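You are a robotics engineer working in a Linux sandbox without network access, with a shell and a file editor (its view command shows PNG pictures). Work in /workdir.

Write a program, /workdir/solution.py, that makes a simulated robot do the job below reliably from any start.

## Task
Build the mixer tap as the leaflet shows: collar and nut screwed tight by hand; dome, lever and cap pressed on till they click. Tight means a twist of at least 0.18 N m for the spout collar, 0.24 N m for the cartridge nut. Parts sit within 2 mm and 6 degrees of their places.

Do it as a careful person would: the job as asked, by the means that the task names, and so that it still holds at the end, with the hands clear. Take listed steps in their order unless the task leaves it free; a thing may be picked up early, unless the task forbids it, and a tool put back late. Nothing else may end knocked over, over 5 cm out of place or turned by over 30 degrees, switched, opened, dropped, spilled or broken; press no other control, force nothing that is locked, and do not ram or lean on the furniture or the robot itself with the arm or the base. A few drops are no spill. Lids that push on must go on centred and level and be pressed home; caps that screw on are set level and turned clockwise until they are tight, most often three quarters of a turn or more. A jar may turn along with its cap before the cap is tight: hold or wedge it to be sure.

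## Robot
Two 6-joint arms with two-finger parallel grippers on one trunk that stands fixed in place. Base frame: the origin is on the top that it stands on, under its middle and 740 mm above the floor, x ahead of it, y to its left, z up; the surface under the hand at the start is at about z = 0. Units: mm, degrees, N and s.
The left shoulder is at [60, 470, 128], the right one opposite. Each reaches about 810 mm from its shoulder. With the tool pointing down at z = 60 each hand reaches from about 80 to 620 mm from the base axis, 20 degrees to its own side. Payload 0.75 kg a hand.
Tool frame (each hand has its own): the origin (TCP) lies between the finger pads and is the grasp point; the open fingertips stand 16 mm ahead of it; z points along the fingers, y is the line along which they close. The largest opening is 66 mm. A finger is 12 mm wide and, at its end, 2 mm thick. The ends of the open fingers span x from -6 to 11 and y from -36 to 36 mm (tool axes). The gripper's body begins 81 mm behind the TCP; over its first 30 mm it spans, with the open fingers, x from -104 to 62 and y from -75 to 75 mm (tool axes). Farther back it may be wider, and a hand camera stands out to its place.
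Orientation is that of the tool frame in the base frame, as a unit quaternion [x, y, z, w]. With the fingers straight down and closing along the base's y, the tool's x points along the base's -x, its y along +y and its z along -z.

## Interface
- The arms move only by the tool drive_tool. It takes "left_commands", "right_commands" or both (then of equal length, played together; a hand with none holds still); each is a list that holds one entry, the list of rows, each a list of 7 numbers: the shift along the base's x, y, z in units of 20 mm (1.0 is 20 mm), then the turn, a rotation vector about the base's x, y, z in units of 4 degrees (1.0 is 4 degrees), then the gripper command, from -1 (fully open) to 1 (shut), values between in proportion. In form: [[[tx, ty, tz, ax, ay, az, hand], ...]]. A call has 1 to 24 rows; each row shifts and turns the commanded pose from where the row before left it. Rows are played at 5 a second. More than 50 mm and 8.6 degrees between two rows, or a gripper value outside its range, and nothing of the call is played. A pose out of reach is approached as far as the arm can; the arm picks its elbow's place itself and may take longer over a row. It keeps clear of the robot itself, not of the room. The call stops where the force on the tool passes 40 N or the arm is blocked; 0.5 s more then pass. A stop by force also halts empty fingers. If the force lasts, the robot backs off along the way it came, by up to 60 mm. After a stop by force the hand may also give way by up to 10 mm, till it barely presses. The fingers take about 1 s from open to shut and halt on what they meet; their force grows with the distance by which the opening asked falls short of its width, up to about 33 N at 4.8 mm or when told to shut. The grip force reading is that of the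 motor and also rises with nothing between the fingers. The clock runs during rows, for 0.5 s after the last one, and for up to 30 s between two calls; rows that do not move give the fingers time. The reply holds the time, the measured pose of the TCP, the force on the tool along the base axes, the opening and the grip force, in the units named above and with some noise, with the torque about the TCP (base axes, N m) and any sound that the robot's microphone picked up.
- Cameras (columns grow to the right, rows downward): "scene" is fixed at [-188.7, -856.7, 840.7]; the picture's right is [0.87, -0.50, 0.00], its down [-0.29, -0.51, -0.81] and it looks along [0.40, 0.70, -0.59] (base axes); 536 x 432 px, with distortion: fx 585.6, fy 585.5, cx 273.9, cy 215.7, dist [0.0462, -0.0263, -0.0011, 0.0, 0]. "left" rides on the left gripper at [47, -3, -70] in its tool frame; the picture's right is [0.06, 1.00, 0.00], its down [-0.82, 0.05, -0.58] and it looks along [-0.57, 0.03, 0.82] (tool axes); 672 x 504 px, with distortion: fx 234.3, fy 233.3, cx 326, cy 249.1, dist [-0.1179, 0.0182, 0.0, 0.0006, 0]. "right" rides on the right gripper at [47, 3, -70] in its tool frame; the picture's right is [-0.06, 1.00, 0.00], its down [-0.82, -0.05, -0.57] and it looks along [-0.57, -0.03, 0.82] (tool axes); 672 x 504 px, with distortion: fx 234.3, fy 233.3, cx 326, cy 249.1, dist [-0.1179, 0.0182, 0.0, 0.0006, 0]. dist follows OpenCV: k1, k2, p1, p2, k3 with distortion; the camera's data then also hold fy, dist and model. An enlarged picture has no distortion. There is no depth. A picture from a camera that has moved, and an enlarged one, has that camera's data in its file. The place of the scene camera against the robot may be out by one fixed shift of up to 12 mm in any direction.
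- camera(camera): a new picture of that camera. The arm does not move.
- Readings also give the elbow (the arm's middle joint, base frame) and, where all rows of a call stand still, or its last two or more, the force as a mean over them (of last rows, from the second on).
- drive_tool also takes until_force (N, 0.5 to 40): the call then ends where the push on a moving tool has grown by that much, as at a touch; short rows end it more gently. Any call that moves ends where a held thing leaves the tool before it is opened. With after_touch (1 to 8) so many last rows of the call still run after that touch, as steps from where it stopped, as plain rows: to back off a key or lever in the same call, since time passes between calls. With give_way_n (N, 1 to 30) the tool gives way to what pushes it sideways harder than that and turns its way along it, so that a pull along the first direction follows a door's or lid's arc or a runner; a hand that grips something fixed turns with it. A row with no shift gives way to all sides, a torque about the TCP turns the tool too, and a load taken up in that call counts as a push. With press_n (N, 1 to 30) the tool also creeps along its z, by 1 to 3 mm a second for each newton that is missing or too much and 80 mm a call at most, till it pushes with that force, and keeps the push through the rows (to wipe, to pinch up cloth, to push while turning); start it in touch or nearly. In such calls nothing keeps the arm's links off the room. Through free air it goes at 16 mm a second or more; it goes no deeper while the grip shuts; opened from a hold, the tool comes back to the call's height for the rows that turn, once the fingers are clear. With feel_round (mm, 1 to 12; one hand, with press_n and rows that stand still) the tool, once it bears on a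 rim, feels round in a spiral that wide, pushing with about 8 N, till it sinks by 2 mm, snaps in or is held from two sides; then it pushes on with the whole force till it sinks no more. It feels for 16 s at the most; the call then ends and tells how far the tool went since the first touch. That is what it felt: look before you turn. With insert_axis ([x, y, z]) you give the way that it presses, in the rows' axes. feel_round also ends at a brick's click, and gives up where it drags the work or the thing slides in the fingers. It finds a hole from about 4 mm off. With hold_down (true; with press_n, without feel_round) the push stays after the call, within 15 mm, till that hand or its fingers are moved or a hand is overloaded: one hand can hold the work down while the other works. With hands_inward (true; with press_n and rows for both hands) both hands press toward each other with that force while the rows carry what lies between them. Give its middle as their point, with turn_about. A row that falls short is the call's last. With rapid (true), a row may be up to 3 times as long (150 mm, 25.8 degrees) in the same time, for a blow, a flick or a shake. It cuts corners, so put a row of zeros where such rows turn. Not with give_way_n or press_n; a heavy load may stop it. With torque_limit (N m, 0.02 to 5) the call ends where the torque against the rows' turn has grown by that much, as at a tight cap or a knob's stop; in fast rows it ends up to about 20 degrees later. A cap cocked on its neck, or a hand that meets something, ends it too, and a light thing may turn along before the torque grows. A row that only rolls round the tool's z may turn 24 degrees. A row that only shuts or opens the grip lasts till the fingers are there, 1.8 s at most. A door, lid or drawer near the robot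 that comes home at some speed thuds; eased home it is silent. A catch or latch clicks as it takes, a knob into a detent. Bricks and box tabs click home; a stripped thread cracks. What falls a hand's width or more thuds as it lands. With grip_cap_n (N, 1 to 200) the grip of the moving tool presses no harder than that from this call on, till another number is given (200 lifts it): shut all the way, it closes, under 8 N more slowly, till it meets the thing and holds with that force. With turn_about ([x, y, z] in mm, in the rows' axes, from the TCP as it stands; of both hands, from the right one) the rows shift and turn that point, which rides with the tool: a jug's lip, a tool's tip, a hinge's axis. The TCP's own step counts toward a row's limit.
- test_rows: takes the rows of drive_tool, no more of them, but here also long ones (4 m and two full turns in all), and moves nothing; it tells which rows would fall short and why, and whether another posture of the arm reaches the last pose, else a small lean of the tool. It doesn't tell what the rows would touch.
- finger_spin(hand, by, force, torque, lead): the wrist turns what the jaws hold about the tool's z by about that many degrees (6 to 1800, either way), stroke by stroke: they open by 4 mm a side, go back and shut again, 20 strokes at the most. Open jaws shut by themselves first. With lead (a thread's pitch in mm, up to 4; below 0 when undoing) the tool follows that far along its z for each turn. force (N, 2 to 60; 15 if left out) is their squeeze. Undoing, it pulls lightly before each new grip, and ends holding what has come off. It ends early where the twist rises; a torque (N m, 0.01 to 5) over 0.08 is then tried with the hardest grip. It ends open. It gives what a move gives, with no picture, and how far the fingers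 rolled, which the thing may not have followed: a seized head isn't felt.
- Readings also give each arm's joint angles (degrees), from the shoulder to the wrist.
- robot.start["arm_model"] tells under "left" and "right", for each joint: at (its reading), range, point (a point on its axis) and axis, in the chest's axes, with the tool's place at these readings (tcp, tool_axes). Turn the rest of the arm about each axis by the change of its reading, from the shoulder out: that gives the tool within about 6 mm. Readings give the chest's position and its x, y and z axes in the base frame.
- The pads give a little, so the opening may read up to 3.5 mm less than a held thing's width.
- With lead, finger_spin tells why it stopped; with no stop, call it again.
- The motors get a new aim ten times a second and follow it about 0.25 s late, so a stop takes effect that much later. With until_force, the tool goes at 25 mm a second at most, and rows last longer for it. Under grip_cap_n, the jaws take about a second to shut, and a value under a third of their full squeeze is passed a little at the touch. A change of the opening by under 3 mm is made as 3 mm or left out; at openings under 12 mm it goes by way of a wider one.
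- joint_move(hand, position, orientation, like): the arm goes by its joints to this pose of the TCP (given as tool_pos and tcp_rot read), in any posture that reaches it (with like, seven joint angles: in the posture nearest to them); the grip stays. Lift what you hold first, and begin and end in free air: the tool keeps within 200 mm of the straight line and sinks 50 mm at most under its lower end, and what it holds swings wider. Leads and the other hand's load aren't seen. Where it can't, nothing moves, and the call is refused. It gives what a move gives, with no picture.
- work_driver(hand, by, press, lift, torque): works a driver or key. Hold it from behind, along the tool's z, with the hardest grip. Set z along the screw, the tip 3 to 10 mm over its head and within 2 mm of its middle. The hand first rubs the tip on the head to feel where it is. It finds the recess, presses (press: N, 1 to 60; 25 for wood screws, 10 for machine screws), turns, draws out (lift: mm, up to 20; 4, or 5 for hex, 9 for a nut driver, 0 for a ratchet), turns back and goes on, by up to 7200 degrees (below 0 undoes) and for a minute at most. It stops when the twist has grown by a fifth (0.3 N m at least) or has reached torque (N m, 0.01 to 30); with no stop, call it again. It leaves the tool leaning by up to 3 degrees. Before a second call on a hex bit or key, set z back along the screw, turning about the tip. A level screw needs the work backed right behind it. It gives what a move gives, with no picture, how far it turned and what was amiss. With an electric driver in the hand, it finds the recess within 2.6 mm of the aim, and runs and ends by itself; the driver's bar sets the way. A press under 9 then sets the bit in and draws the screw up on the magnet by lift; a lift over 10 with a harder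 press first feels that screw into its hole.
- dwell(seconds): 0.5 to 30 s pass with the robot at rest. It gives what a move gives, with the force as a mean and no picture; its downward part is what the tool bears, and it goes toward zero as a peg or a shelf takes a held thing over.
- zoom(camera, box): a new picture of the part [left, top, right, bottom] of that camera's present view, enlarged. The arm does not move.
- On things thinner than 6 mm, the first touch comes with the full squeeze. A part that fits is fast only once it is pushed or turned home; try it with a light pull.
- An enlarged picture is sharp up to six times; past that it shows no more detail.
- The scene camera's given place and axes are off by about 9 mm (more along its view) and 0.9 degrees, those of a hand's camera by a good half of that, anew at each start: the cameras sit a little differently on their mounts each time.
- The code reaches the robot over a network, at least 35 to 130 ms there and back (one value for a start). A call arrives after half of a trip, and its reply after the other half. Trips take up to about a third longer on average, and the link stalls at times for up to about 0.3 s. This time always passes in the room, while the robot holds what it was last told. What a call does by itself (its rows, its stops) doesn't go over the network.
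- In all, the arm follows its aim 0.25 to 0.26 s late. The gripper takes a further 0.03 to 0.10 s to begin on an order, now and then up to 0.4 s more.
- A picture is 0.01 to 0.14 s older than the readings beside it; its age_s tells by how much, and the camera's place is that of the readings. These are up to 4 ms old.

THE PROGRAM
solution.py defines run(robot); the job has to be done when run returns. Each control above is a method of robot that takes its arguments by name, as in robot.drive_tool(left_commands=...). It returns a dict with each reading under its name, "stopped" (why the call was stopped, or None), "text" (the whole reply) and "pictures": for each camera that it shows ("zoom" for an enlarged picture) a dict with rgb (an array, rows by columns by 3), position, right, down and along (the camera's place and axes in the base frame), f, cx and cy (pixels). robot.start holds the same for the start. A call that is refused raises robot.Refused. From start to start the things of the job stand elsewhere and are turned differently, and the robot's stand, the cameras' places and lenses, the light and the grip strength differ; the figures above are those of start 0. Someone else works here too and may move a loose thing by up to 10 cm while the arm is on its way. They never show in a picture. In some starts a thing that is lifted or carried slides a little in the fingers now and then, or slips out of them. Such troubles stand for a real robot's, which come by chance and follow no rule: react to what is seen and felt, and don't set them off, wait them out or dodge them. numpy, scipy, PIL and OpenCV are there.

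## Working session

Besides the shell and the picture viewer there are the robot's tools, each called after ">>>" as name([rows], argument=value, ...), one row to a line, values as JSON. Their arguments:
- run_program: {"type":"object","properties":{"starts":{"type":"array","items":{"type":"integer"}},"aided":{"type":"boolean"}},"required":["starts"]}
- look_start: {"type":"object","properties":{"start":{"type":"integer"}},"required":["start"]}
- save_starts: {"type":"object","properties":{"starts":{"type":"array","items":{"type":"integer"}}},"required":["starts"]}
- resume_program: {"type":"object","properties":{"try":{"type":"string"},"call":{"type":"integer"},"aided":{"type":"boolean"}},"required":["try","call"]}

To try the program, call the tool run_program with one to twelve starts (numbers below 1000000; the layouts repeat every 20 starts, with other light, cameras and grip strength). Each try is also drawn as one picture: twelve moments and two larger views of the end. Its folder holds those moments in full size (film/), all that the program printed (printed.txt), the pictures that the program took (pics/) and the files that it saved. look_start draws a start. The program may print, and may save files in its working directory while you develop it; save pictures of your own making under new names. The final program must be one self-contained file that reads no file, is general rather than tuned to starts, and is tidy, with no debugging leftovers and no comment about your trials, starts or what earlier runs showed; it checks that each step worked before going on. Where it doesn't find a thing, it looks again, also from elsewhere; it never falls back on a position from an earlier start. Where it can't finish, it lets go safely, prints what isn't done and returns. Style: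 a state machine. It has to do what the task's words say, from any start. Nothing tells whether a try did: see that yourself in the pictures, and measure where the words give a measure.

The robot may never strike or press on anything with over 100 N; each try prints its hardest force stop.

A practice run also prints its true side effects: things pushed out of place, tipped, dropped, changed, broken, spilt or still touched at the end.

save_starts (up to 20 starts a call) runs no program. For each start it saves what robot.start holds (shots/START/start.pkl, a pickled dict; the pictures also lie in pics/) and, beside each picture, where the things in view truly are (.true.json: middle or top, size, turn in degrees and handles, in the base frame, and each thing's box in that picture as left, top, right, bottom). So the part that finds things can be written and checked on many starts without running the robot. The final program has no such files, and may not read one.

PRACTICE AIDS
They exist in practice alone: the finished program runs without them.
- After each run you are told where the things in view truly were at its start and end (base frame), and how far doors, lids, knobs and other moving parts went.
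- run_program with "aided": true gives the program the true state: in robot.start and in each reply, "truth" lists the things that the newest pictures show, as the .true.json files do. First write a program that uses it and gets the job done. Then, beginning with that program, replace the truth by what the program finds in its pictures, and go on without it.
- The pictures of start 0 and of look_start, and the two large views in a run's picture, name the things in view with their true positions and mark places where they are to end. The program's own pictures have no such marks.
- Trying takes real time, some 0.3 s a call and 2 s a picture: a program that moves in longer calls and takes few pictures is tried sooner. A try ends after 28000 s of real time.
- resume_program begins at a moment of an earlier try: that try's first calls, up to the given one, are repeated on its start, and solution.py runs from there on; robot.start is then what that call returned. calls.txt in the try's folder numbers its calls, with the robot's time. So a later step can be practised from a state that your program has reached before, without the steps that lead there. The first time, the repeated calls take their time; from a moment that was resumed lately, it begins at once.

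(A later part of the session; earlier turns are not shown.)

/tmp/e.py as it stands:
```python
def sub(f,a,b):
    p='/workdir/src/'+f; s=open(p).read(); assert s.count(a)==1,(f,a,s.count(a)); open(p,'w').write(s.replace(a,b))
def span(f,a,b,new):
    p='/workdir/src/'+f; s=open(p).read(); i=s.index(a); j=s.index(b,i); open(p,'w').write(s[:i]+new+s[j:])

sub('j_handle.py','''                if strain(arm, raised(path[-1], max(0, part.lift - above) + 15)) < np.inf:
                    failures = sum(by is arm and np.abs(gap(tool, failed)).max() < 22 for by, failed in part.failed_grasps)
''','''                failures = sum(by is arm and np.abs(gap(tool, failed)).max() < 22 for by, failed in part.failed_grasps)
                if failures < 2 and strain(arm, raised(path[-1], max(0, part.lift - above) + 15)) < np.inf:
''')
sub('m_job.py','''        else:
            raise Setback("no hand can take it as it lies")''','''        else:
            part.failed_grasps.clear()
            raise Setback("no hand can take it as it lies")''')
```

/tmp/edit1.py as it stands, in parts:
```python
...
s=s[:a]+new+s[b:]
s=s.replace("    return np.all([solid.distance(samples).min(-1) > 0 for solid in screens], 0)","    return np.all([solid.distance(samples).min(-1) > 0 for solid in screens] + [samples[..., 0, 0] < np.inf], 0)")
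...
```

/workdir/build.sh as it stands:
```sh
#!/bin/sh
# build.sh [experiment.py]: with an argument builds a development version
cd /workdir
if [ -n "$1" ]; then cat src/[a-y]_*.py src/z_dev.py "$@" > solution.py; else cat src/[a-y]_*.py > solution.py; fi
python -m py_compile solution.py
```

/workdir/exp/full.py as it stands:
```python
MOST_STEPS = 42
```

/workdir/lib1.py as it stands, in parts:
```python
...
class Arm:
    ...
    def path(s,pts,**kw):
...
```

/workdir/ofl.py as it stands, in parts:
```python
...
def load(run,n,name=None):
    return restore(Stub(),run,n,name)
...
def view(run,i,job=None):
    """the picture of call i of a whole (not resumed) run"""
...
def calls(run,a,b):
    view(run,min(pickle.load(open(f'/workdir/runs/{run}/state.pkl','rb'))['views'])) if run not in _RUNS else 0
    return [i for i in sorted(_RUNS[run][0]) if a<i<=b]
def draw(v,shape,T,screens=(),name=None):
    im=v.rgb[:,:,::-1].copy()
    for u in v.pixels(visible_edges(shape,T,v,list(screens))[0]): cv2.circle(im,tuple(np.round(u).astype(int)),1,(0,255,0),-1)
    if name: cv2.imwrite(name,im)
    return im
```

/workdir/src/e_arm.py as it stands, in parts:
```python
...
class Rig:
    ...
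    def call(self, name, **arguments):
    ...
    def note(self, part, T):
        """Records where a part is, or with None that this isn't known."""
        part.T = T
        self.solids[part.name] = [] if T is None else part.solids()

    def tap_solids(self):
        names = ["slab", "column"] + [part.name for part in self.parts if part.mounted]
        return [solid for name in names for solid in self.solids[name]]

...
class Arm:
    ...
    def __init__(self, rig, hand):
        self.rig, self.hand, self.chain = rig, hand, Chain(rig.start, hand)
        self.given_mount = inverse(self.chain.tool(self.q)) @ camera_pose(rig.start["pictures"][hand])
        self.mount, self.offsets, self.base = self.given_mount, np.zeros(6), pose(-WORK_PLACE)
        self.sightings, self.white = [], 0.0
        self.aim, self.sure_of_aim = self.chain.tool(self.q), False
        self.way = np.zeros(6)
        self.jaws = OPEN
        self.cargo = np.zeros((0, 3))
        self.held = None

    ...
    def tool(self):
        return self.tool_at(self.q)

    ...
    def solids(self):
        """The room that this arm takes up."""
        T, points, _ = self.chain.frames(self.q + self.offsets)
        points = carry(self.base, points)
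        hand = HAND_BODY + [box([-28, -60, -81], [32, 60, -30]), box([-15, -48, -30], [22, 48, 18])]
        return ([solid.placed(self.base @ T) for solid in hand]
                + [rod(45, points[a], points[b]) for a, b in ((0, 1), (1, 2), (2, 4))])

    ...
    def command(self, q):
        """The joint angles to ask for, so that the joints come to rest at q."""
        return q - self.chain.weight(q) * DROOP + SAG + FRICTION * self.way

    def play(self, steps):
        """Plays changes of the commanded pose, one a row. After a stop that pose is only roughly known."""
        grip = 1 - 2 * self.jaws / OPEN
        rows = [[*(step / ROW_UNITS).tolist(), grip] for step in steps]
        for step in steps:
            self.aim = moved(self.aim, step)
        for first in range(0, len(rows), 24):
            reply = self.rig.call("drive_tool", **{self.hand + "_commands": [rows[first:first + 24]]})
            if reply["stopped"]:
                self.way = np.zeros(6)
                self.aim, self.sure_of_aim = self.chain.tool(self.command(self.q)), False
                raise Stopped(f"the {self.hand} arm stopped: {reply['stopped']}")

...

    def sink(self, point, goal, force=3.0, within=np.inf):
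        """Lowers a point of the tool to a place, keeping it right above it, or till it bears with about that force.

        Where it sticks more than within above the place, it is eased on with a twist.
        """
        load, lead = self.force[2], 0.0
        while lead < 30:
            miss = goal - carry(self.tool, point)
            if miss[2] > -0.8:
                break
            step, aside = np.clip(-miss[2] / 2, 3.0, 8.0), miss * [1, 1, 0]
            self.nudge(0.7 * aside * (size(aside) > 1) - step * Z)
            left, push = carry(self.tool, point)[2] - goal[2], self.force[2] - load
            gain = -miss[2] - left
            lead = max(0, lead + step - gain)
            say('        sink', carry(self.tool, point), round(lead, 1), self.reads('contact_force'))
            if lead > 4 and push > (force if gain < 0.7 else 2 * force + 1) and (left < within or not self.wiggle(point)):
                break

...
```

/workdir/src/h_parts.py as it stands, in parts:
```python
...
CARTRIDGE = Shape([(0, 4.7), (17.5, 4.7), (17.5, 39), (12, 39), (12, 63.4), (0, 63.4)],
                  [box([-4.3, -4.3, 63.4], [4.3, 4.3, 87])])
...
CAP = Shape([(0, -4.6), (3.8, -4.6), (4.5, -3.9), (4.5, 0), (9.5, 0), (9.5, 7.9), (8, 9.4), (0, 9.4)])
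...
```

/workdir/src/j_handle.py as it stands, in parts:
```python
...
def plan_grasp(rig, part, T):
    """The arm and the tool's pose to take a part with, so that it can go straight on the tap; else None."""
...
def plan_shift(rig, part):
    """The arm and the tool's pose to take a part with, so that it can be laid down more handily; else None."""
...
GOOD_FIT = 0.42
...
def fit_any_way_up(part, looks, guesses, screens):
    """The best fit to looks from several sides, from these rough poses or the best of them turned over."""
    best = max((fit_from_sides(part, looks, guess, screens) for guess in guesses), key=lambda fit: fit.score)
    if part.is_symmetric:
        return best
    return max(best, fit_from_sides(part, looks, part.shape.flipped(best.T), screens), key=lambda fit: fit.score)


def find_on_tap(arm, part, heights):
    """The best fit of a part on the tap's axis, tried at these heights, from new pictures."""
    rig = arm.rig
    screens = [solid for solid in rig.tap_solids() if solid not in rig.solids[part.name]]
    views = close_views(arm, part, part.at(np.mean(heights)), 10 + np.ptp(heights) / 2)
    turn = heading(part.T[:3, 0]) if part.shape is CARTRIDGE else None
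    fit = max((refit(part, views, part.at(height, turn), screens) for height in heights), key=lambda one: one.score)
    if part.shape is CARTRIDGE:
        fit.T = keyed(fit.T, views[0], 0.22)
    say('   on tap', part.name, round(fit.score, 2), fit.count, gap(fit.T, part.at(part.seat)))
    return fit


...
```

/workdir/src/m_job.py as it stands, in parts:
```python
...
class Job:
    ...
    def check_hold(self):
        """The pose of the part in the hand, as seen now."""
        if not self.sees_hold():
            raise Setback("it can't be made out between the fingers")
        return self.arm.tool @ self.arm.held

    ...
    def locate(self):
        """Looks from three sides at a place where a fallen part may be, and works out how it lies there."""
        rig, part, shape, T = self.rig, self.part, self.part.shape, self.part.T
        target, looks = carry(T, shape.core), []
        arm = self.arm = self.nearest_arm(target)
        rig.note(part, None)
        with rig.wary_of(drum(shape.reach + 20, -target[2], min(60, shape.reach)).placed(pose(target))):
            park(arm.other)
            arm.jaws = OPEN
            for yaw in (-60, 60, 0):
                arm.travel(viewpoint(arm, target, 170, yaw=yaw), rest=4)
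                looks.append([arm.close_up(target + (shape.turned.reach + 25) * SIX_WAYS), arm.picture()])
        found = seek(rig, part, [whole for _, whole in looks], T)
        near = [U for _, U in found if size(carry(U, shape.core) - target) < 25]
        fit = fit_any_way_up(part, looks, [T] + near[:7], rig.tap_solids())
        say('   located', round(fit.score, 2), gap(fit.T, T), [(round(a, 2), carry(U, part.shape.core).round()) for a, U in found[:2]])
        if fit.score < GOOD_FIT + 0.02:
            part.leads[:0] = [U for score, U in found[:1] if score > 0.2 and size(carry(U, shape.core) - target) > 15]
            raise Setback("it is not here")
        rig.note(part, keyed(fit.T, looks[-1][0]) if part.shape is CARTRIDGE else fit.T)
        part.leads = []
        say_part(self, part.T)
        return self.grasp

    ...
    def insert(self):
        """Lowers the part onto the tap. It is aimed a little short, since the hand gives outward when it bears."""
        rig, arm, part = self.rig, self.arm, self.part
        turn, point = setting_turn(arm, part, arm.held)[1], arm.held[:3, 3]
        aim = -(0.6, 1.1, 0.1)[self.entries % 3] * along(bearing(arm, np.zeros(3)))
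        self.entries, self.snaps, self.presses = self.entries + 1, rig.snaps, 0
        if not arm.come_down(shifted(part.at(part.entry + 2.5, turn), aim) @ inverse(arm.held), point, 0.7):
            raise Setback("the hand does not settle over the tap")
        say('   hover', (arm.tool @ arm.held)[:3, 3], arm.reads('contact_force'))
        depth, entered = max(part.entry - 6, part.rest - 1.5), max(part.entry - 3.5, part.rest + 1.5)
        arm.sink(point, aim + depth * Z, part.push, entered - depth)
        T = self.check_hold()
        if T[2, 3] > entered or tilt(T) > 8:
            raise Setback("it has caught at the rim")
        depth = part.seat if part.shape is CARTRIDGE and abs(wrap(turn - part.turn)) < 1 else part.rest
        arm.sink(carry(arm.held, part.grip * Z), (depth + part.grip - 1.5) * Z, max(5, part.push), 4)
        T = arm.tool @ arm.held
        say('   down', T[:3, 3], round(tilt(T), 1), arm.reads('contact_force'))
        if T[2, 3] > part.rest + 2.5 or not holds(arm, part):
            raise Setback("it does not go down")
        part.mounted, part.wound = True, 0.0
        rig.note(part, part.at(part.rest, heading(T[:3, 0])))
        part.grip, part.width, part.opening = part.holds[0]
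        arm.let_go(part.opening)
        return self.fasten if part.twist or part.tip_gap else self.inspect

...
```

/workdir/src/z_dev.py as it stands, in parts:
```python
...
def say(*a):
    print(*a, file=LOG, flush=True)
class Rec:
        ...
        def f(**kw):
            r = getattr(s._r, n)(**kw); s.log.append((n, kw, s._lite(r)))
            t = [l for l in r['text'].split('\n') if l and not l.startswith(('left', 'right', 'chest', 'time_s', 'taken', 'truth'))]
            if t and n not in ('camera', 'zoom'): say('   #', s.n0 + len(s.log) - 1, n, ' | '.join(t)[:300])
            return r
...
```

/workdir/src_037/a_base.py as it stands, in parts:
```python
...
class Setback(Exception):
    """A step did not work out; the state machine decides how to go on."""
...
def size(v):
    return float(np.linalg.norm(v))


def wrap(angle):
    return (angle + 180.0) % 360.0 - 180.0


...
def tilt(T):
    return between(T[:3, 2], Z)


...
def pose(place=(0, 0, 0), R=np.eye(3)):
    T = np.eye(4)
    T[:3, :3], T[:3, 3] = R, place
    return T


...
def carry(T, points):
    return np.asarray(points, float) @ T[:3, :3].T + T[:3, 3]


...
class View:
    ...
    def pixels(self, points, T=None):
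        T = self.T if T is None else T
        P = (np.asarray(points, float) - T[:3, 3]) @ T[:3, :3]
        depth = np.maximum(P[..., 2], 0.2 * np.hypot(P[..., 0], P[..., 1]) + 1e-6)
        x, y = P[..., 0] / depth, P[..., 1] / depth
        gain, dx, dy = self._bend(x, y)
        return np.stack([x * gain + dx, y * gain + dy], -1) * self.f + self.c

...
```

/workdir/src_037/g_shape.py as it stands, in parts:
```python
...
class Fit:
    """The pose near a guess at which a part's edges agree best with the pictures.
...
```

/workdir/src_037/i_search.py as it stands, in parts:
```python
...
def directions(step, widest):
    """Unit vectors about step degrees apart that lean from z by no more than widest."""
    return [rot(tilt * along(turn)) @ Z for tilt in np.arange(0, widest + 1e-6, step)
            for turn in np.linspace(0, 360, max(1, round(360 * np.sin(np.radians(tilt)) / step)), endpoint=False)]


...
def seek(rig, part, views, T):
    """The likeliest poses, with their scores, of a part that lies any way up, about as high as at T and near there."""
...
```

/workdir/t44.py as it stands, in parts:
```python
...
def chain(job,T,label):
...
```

```bash
cd /workdir && export OMP_NUM_THREADS=1 OPENBLAS_NUM_THREADS=1 && sed -n 285,311p runs/038_start269/log.txt | cut -c1-200; cat > t69.py <<'E'
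from ofl import *
import ofl
run='038_start269'; job,st=load(run,352,'locate'); rig,part=job.rig,job.part
log=pickle.load(open(f'runs/{run}/log.pkl','rb')); ii=calls(run,352,363); vs=[view(run,i,job) for i in ii]
print([t for t in log[ii[-1]][2]['truth'] if 'cap' in t['name']])
looks=[vs[0:2],vs[2:4],vs[4:6]]
found=seek(rig,part,[w for _,w in looks],part.T); T=found[0][1]; print(T)
cv2.imwrite('v/m.png',np.hstack([cv2.resize(draw(c,CAP,T)[100:400,186:486],(400,400)) for c,_ in looks]))
E
python t69.py 2>&1 | tail
```

```text
STATE locate cap right call 352 t 540.5 real 839
    runners cap [(0.63, [77.0, -182.0, 19.0], 0), (0.59, [78.0, -183.0, 20.0], 38), (0.56, [75.0, -183.0, 20.0], 38)]
    sides [  76. -183.   20.] 11 [(0.42, 72), (0.43, 73), (0.38, 75)]
    sides [  76. -183.   20.] 9 [(0.43, 73), (0.43, 72), (0.41, 72)]
    sides [  77. -184.   20.] 36 [(0.44, 68), (0.42, 83), (0.43, 73)]
    sides [  76. -182.   19.] 27 [(0.4, 71), (0.54, 68), (0.38, 79)]
    sides [  77. -182.   20.] 32 [(0.44, 73), (0.4, 73), (0.42, 51)]
    sides [  75. -183.   20.] 37 [(0.42, 84), (0.38, 72), (0.4, 81)]
    sides [  77. -184.   20.] 36 [(0.42, 72), (0.44, 83), (0.43, 78)]
    sides [  78. -183.   21.] 58 [(0.4, 72), (0.4, 85), (0.41, 75)]
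    sides [  77. -182.   23.] 147 [(0.34, 98), (0.51, 96), (0.32, 98)]
   located 0.38 [-0.59 -0.66  0.6  -3.79 20.83 -1.23] [(np.float64(0.63), array([  76., -182.,   19.])), (np.float64(0.59), array([  78., -183.,   20.]))]
SETBACK cap locate it is not here
STATE recover cap right call 363 t 573.4 real 868
STATE examine cap right call 365 t 580.6 real 872
STATE locate cap right call 365 t 580.6 real 872
    runners cap [(0.66, [76.0, -182.0, 20.0], 13), (0.59, [79.0, -184.0, 20.0], 38), (0.57, [76.0, -184.0, 20.0], 38)]
    sides [  76. -183.   19.] 2 [(0.45, 72), (0.44, 73), (0.37, 72)]
    sides [  76. -183.   20.] 14 [(0.42, 75), (0.42, 72), (0.45, 72)]
    sides [  77. -183.   20.] 35 [(0.44, 68), (0.42, 76), (0.4, 73)]
    sides [  77. -184.   20.] 37 [(0.4, 72), (0.38, 83), (0.44, 79)]
    sides [  77. -182.   20.] 29 [(0.43, 72), (0.42, 72), (0.43, 67)]
    sides [  77. -182.   20.] 41 [(0.45, 72), (0.43, 72), (0.42, 70)]
    sides [  76. -183.   20.] 22 [(0.41, 69), (0.44, 72), (0.41, 72)]
    sides [  75. -183.   23.] 144 [(0.43, 86), (0.39, 98), (0.33, 94)]
    sides [  75. -184.   23.] 133 [(0.4, 99), (0.37, 94), (0.35, 93)]
   located 0.38 [  0.95  -1.53   1.79  17.29 -33.56   0.78] [(np.float64(0.66), array([  76., -182.,   20.])), (np.float64(0.59), array([  79., -184.,   20.]))]
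[{'name': 'lever cap', 'centre': [447.0, -195.0, 22.0], 'size': [19.0, 19.0, 14.0], 'yaw': 166.0, 'tilt': 90, 'foot_top_z': [9.0, 35.0]}]
    runners cap [(0.63, [77.0, -182.0, 19.0], 0), (0.59, [78.0, -183.0, 20.0], 38), (0.56, [75.0, -183.0, 20.0], 38)]
[[   1.     0.     0.    76.5]
 [   0.     1.    -0.  -181.5]
 [   0.     0.     1.    16.6]
 [   0.     0.     0.     1. ]]
```

View /workdir/v/m.png

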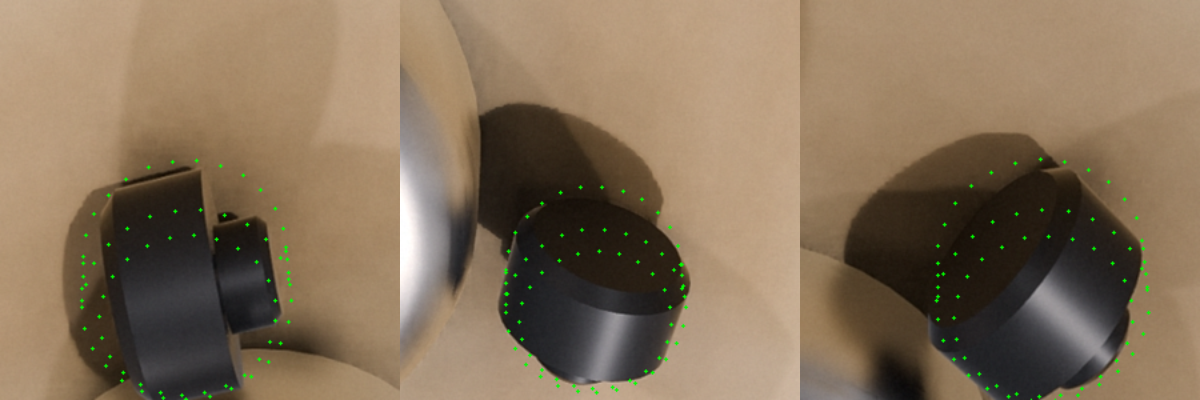

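```bash
cd /workdir && export OMP_NUM_THREADS=1 OPENBLAS_NUM_THREADS=1 && cat ed.py - > /tmp/e.py <<'E'

sub('j_handle.py','''def find_on_tap(''','''def every_way_up(part, looks, T, screens):
    """The few poses, of all with the part's middle where T has it, that agree best with looks from several sides."""
    closes, middle = [close for close, _ in looks], carry(T, part.shape.core)
    poses = [pose(middle - R @ part.shape.core, R) for R in map(upright_to, directions(28, 90 if part.is_symmetric else 180))]
    fits = [Fit(part.shape.turned, closes, guess, (2, 2, 2, 9, 9, 0.01), screens) for guess in poses]
    return [fit.T for fit in sorted(fits, key=lambda fit: -fit.score)[:3]]


def find_on_tap(''')
sub('m_job.py','''        near = [U for _, U in found if size(carry(U, shape.core) - target) < 25]
        fit = fit_any_way_up(part, looks, [T] + near[:7], rig.tap_solids())
''','''        near = [(score, U) for score, U in found if size(carry(U, shape.core) - target) < 25]
        fit = fit_any_way_up(part, looks, [T] + [U for _, U in near[:7]], rig.tap_solids())
        if fit.score < GOOD_FIT + 0.06 and near and near[0][0] > 0.3:
            guesses = [fit.T] + every_way_up(part, looks, near[0][1], rig.tap_solids())
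            fit = fit_any_way_up(part, looks, guesses, rig.tap_solids())
''')
sub('e_arm.py','''    def play(self, steps):''','''    def lose_aim(self):
        """Takes the commanded pose from the readings, after a call that has changed it."""
        self.way = np.zeros(6)
        self.aim, self.sure_of_aim = self.chain.tool(self.command(self.q)), False

    def play(self, steps):''')
sub('e_arm.py','''                self.way = np.zeros(6)
                self.aim, self.sure_of_aim = self.chain.tool(self.command(self.q)), False
                raise''','''                self.lose_aim()
                raise''')
sub('e_arm.py','''    def sink(self''','''    def feel_round(self, width):
        """Lets the hand feel round in a spiral for the way in, with a light push straight down."""
        down = self.base[:3, :3].T @ -Z
        self.rig.call("drive_tool", **{self.hand + "_commands": [[[0, 0, 0, 0, 0, 0, 1]] * 2]},
                      press_n=5, feel_round=width, insert_axis=down.tolist())
        self.lose_aim()

    def sink(self''')
span('m_job.py','''        depth, entered = max(part.entry - 6''','''        T = arm.tool @ arm.held
        say('   down\'''','''        depth, entered = max(part.entry - 6, part.rest - 1.5), max(part.entry - 3.5, part.rest + 1.5)
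        arm.sink(point, aim + depth * Z, part.push, entered - depth)
        T = self.check_hold()
        for width in (4, 6) if part.push > 5 else ():
            if T[2, 3] > entered and tilt(T) < 6:
                arm.feel_round(width)
                T = self.check_hold()
        if T[2, 3] > entered or tilt(T) > 8:
            raise Setback("it has caught at the rim")
        depth = part.seat if part.shape is CARTRIDGE and abs(wrap(turn - part.turn)) < 1 else part.rest
        if T[2, 3] > depth + 1:
            arm.sink(carry(arm.held, part.grip * Z), (depth + part.grip - 1.5) * Z, max(5, part.push), 4)
''')
E
python /tmp/e.py && cat > t69.py <<'E'
from ofl import *
import ofl
run='038_start269'
for n,m in ((352,363),(365,375)):
    job,st=load(run,n,'locate'); rig,part=job.rig,job.part
    ii=calls(run,n,m); vs=[view(run,i,job) for i in ii]
    looks=[vs[0:2],vs[2:4],vs[4:6]]
    found=seek(rig,part,[w for _,w in looks],part.T); t=time.time()
    g=every_way_up(part,looks,found[0][1],rig.tap_solids()); f=fit_any_way_up(part,looks,g,rig.tap_solids()); print(f.score,tilt(f.T),f.T[:3,2],time.time()-t)
rig.note(part,f.T)
for part.grip,part.width,part.opening in part.holds:
    p=plan_grasp(rig,part,part.T); q=plan_shift(rig,part); print(p is not None,q is not None)
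E
python t69.py 2>&1 | tail -20
```

```text
    runners cap [(0.63, [77.0, -182.0, 19.0], 0), (0.59, [78.0, -183.0, 20.0], 38), (0.56, [75.0, -183.0, 20.0], 38)]
    sides [  77. -181.   21.] 90 [(0.6, 99), (0.64, 80), (0.62, 82)]
    sides [  77. -181.   21.] 90 [(0.59, 100), (0.64, 80), (0.62, 83)]
    sides [  77. -181.   21.] 90 [(0.58, 99), (0.65, 82), (0.62, 81)]
    sides [  76. -184.   22.] 92 [(0.49, 87), (0.5, 97), (0.5, 96)]
0.5527422790102455 90.68972114355132 [-0.23 -0.97 -0.01] 10.804061651229858
    runners cap [(0.66, [76.0, -182.0, 20.0], 13), (0.59, [79.0, -184.0, 20.0], 38), (0.57, [76.0, -184.0, 20.0], 38)]
    sides [  77. -181.   22.] 90 [(0.58, 100), (0.65, 80), (0.61, 83)]
    sides [  77. -181.   22.] 90 [(0.58, 99), (0.64, 80), (0.62, 82)]
    sides [  77. -181.   22.] 90 [(0.56, 98), (0.64, 81), (0.61, 81)]
    sides [  76. -184.   22.] 91 [(0.49, 86), (0.51, 97), (0.48, 98)]
0.5482950769955608 90.82689047568324 [-0.24 -0.97 -0.01] 11.034622430801392
False False
False False
```

```bash
cd /workdir && export OMP_NUM_THREADS=1 OPENBLAS_NUM_THREADS=1 && cat > /tmp/t.py <<'E'
import sys; sys.path.insert(0,'/workdir')
from ofl import *
run='038_start269'; job,st=load(run,352,'locate'); rig,part=job.rig,job.part
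vs=[view(run,i,job) for i in calls(run,352,363)]
print({k:[(s.T[:3,3].round(),s.half) for s in v] for k,v in rig.solids.items() if k in('nest','dome')})
ims=[]
for v in vs[1::2]:
    c=v.pixels(np.array([77,-181,20.])).astype(int); ims.append(cv2.resize(v.rgb[max(0,c[1]-90):c[1]+90,c[0]-110:c[0]+110,::-1],(440,360),interpolation=cv2.INTER_CUBIC))
cv2.imwrite('v/m.png',np.hstack(ims))
E
python /tmp/t.py
```

```text
{'dome': [(array([ 115., -193.,   22.]), array([26., 10.]))], 'nest': [(array([ -30., -160.,   12.]), array([26., 26., 12.]))]}
```

View /workdir/v/m.png

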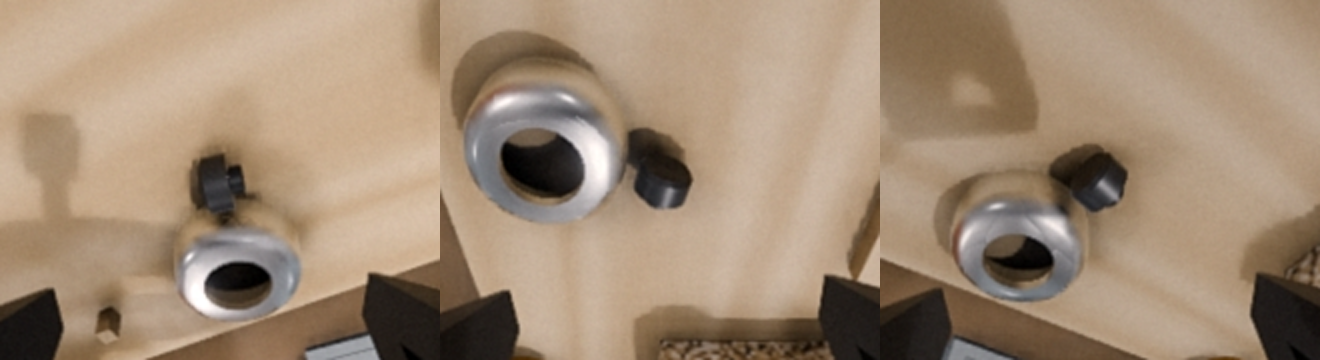

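```bash
cd /workdir && echo "MOST_STEPS = 60" > exp/full.py && ./build.sh exp/full.py && rm -rf src_039 && cp -r src src_039 && rm -rf runs/037_*/pics runs/038_start26[0-6]/pics runs/038_start270/pics && df -h . | tail -1
```

```text
/dev/vda        252G  2.8G   79G   4% /
```

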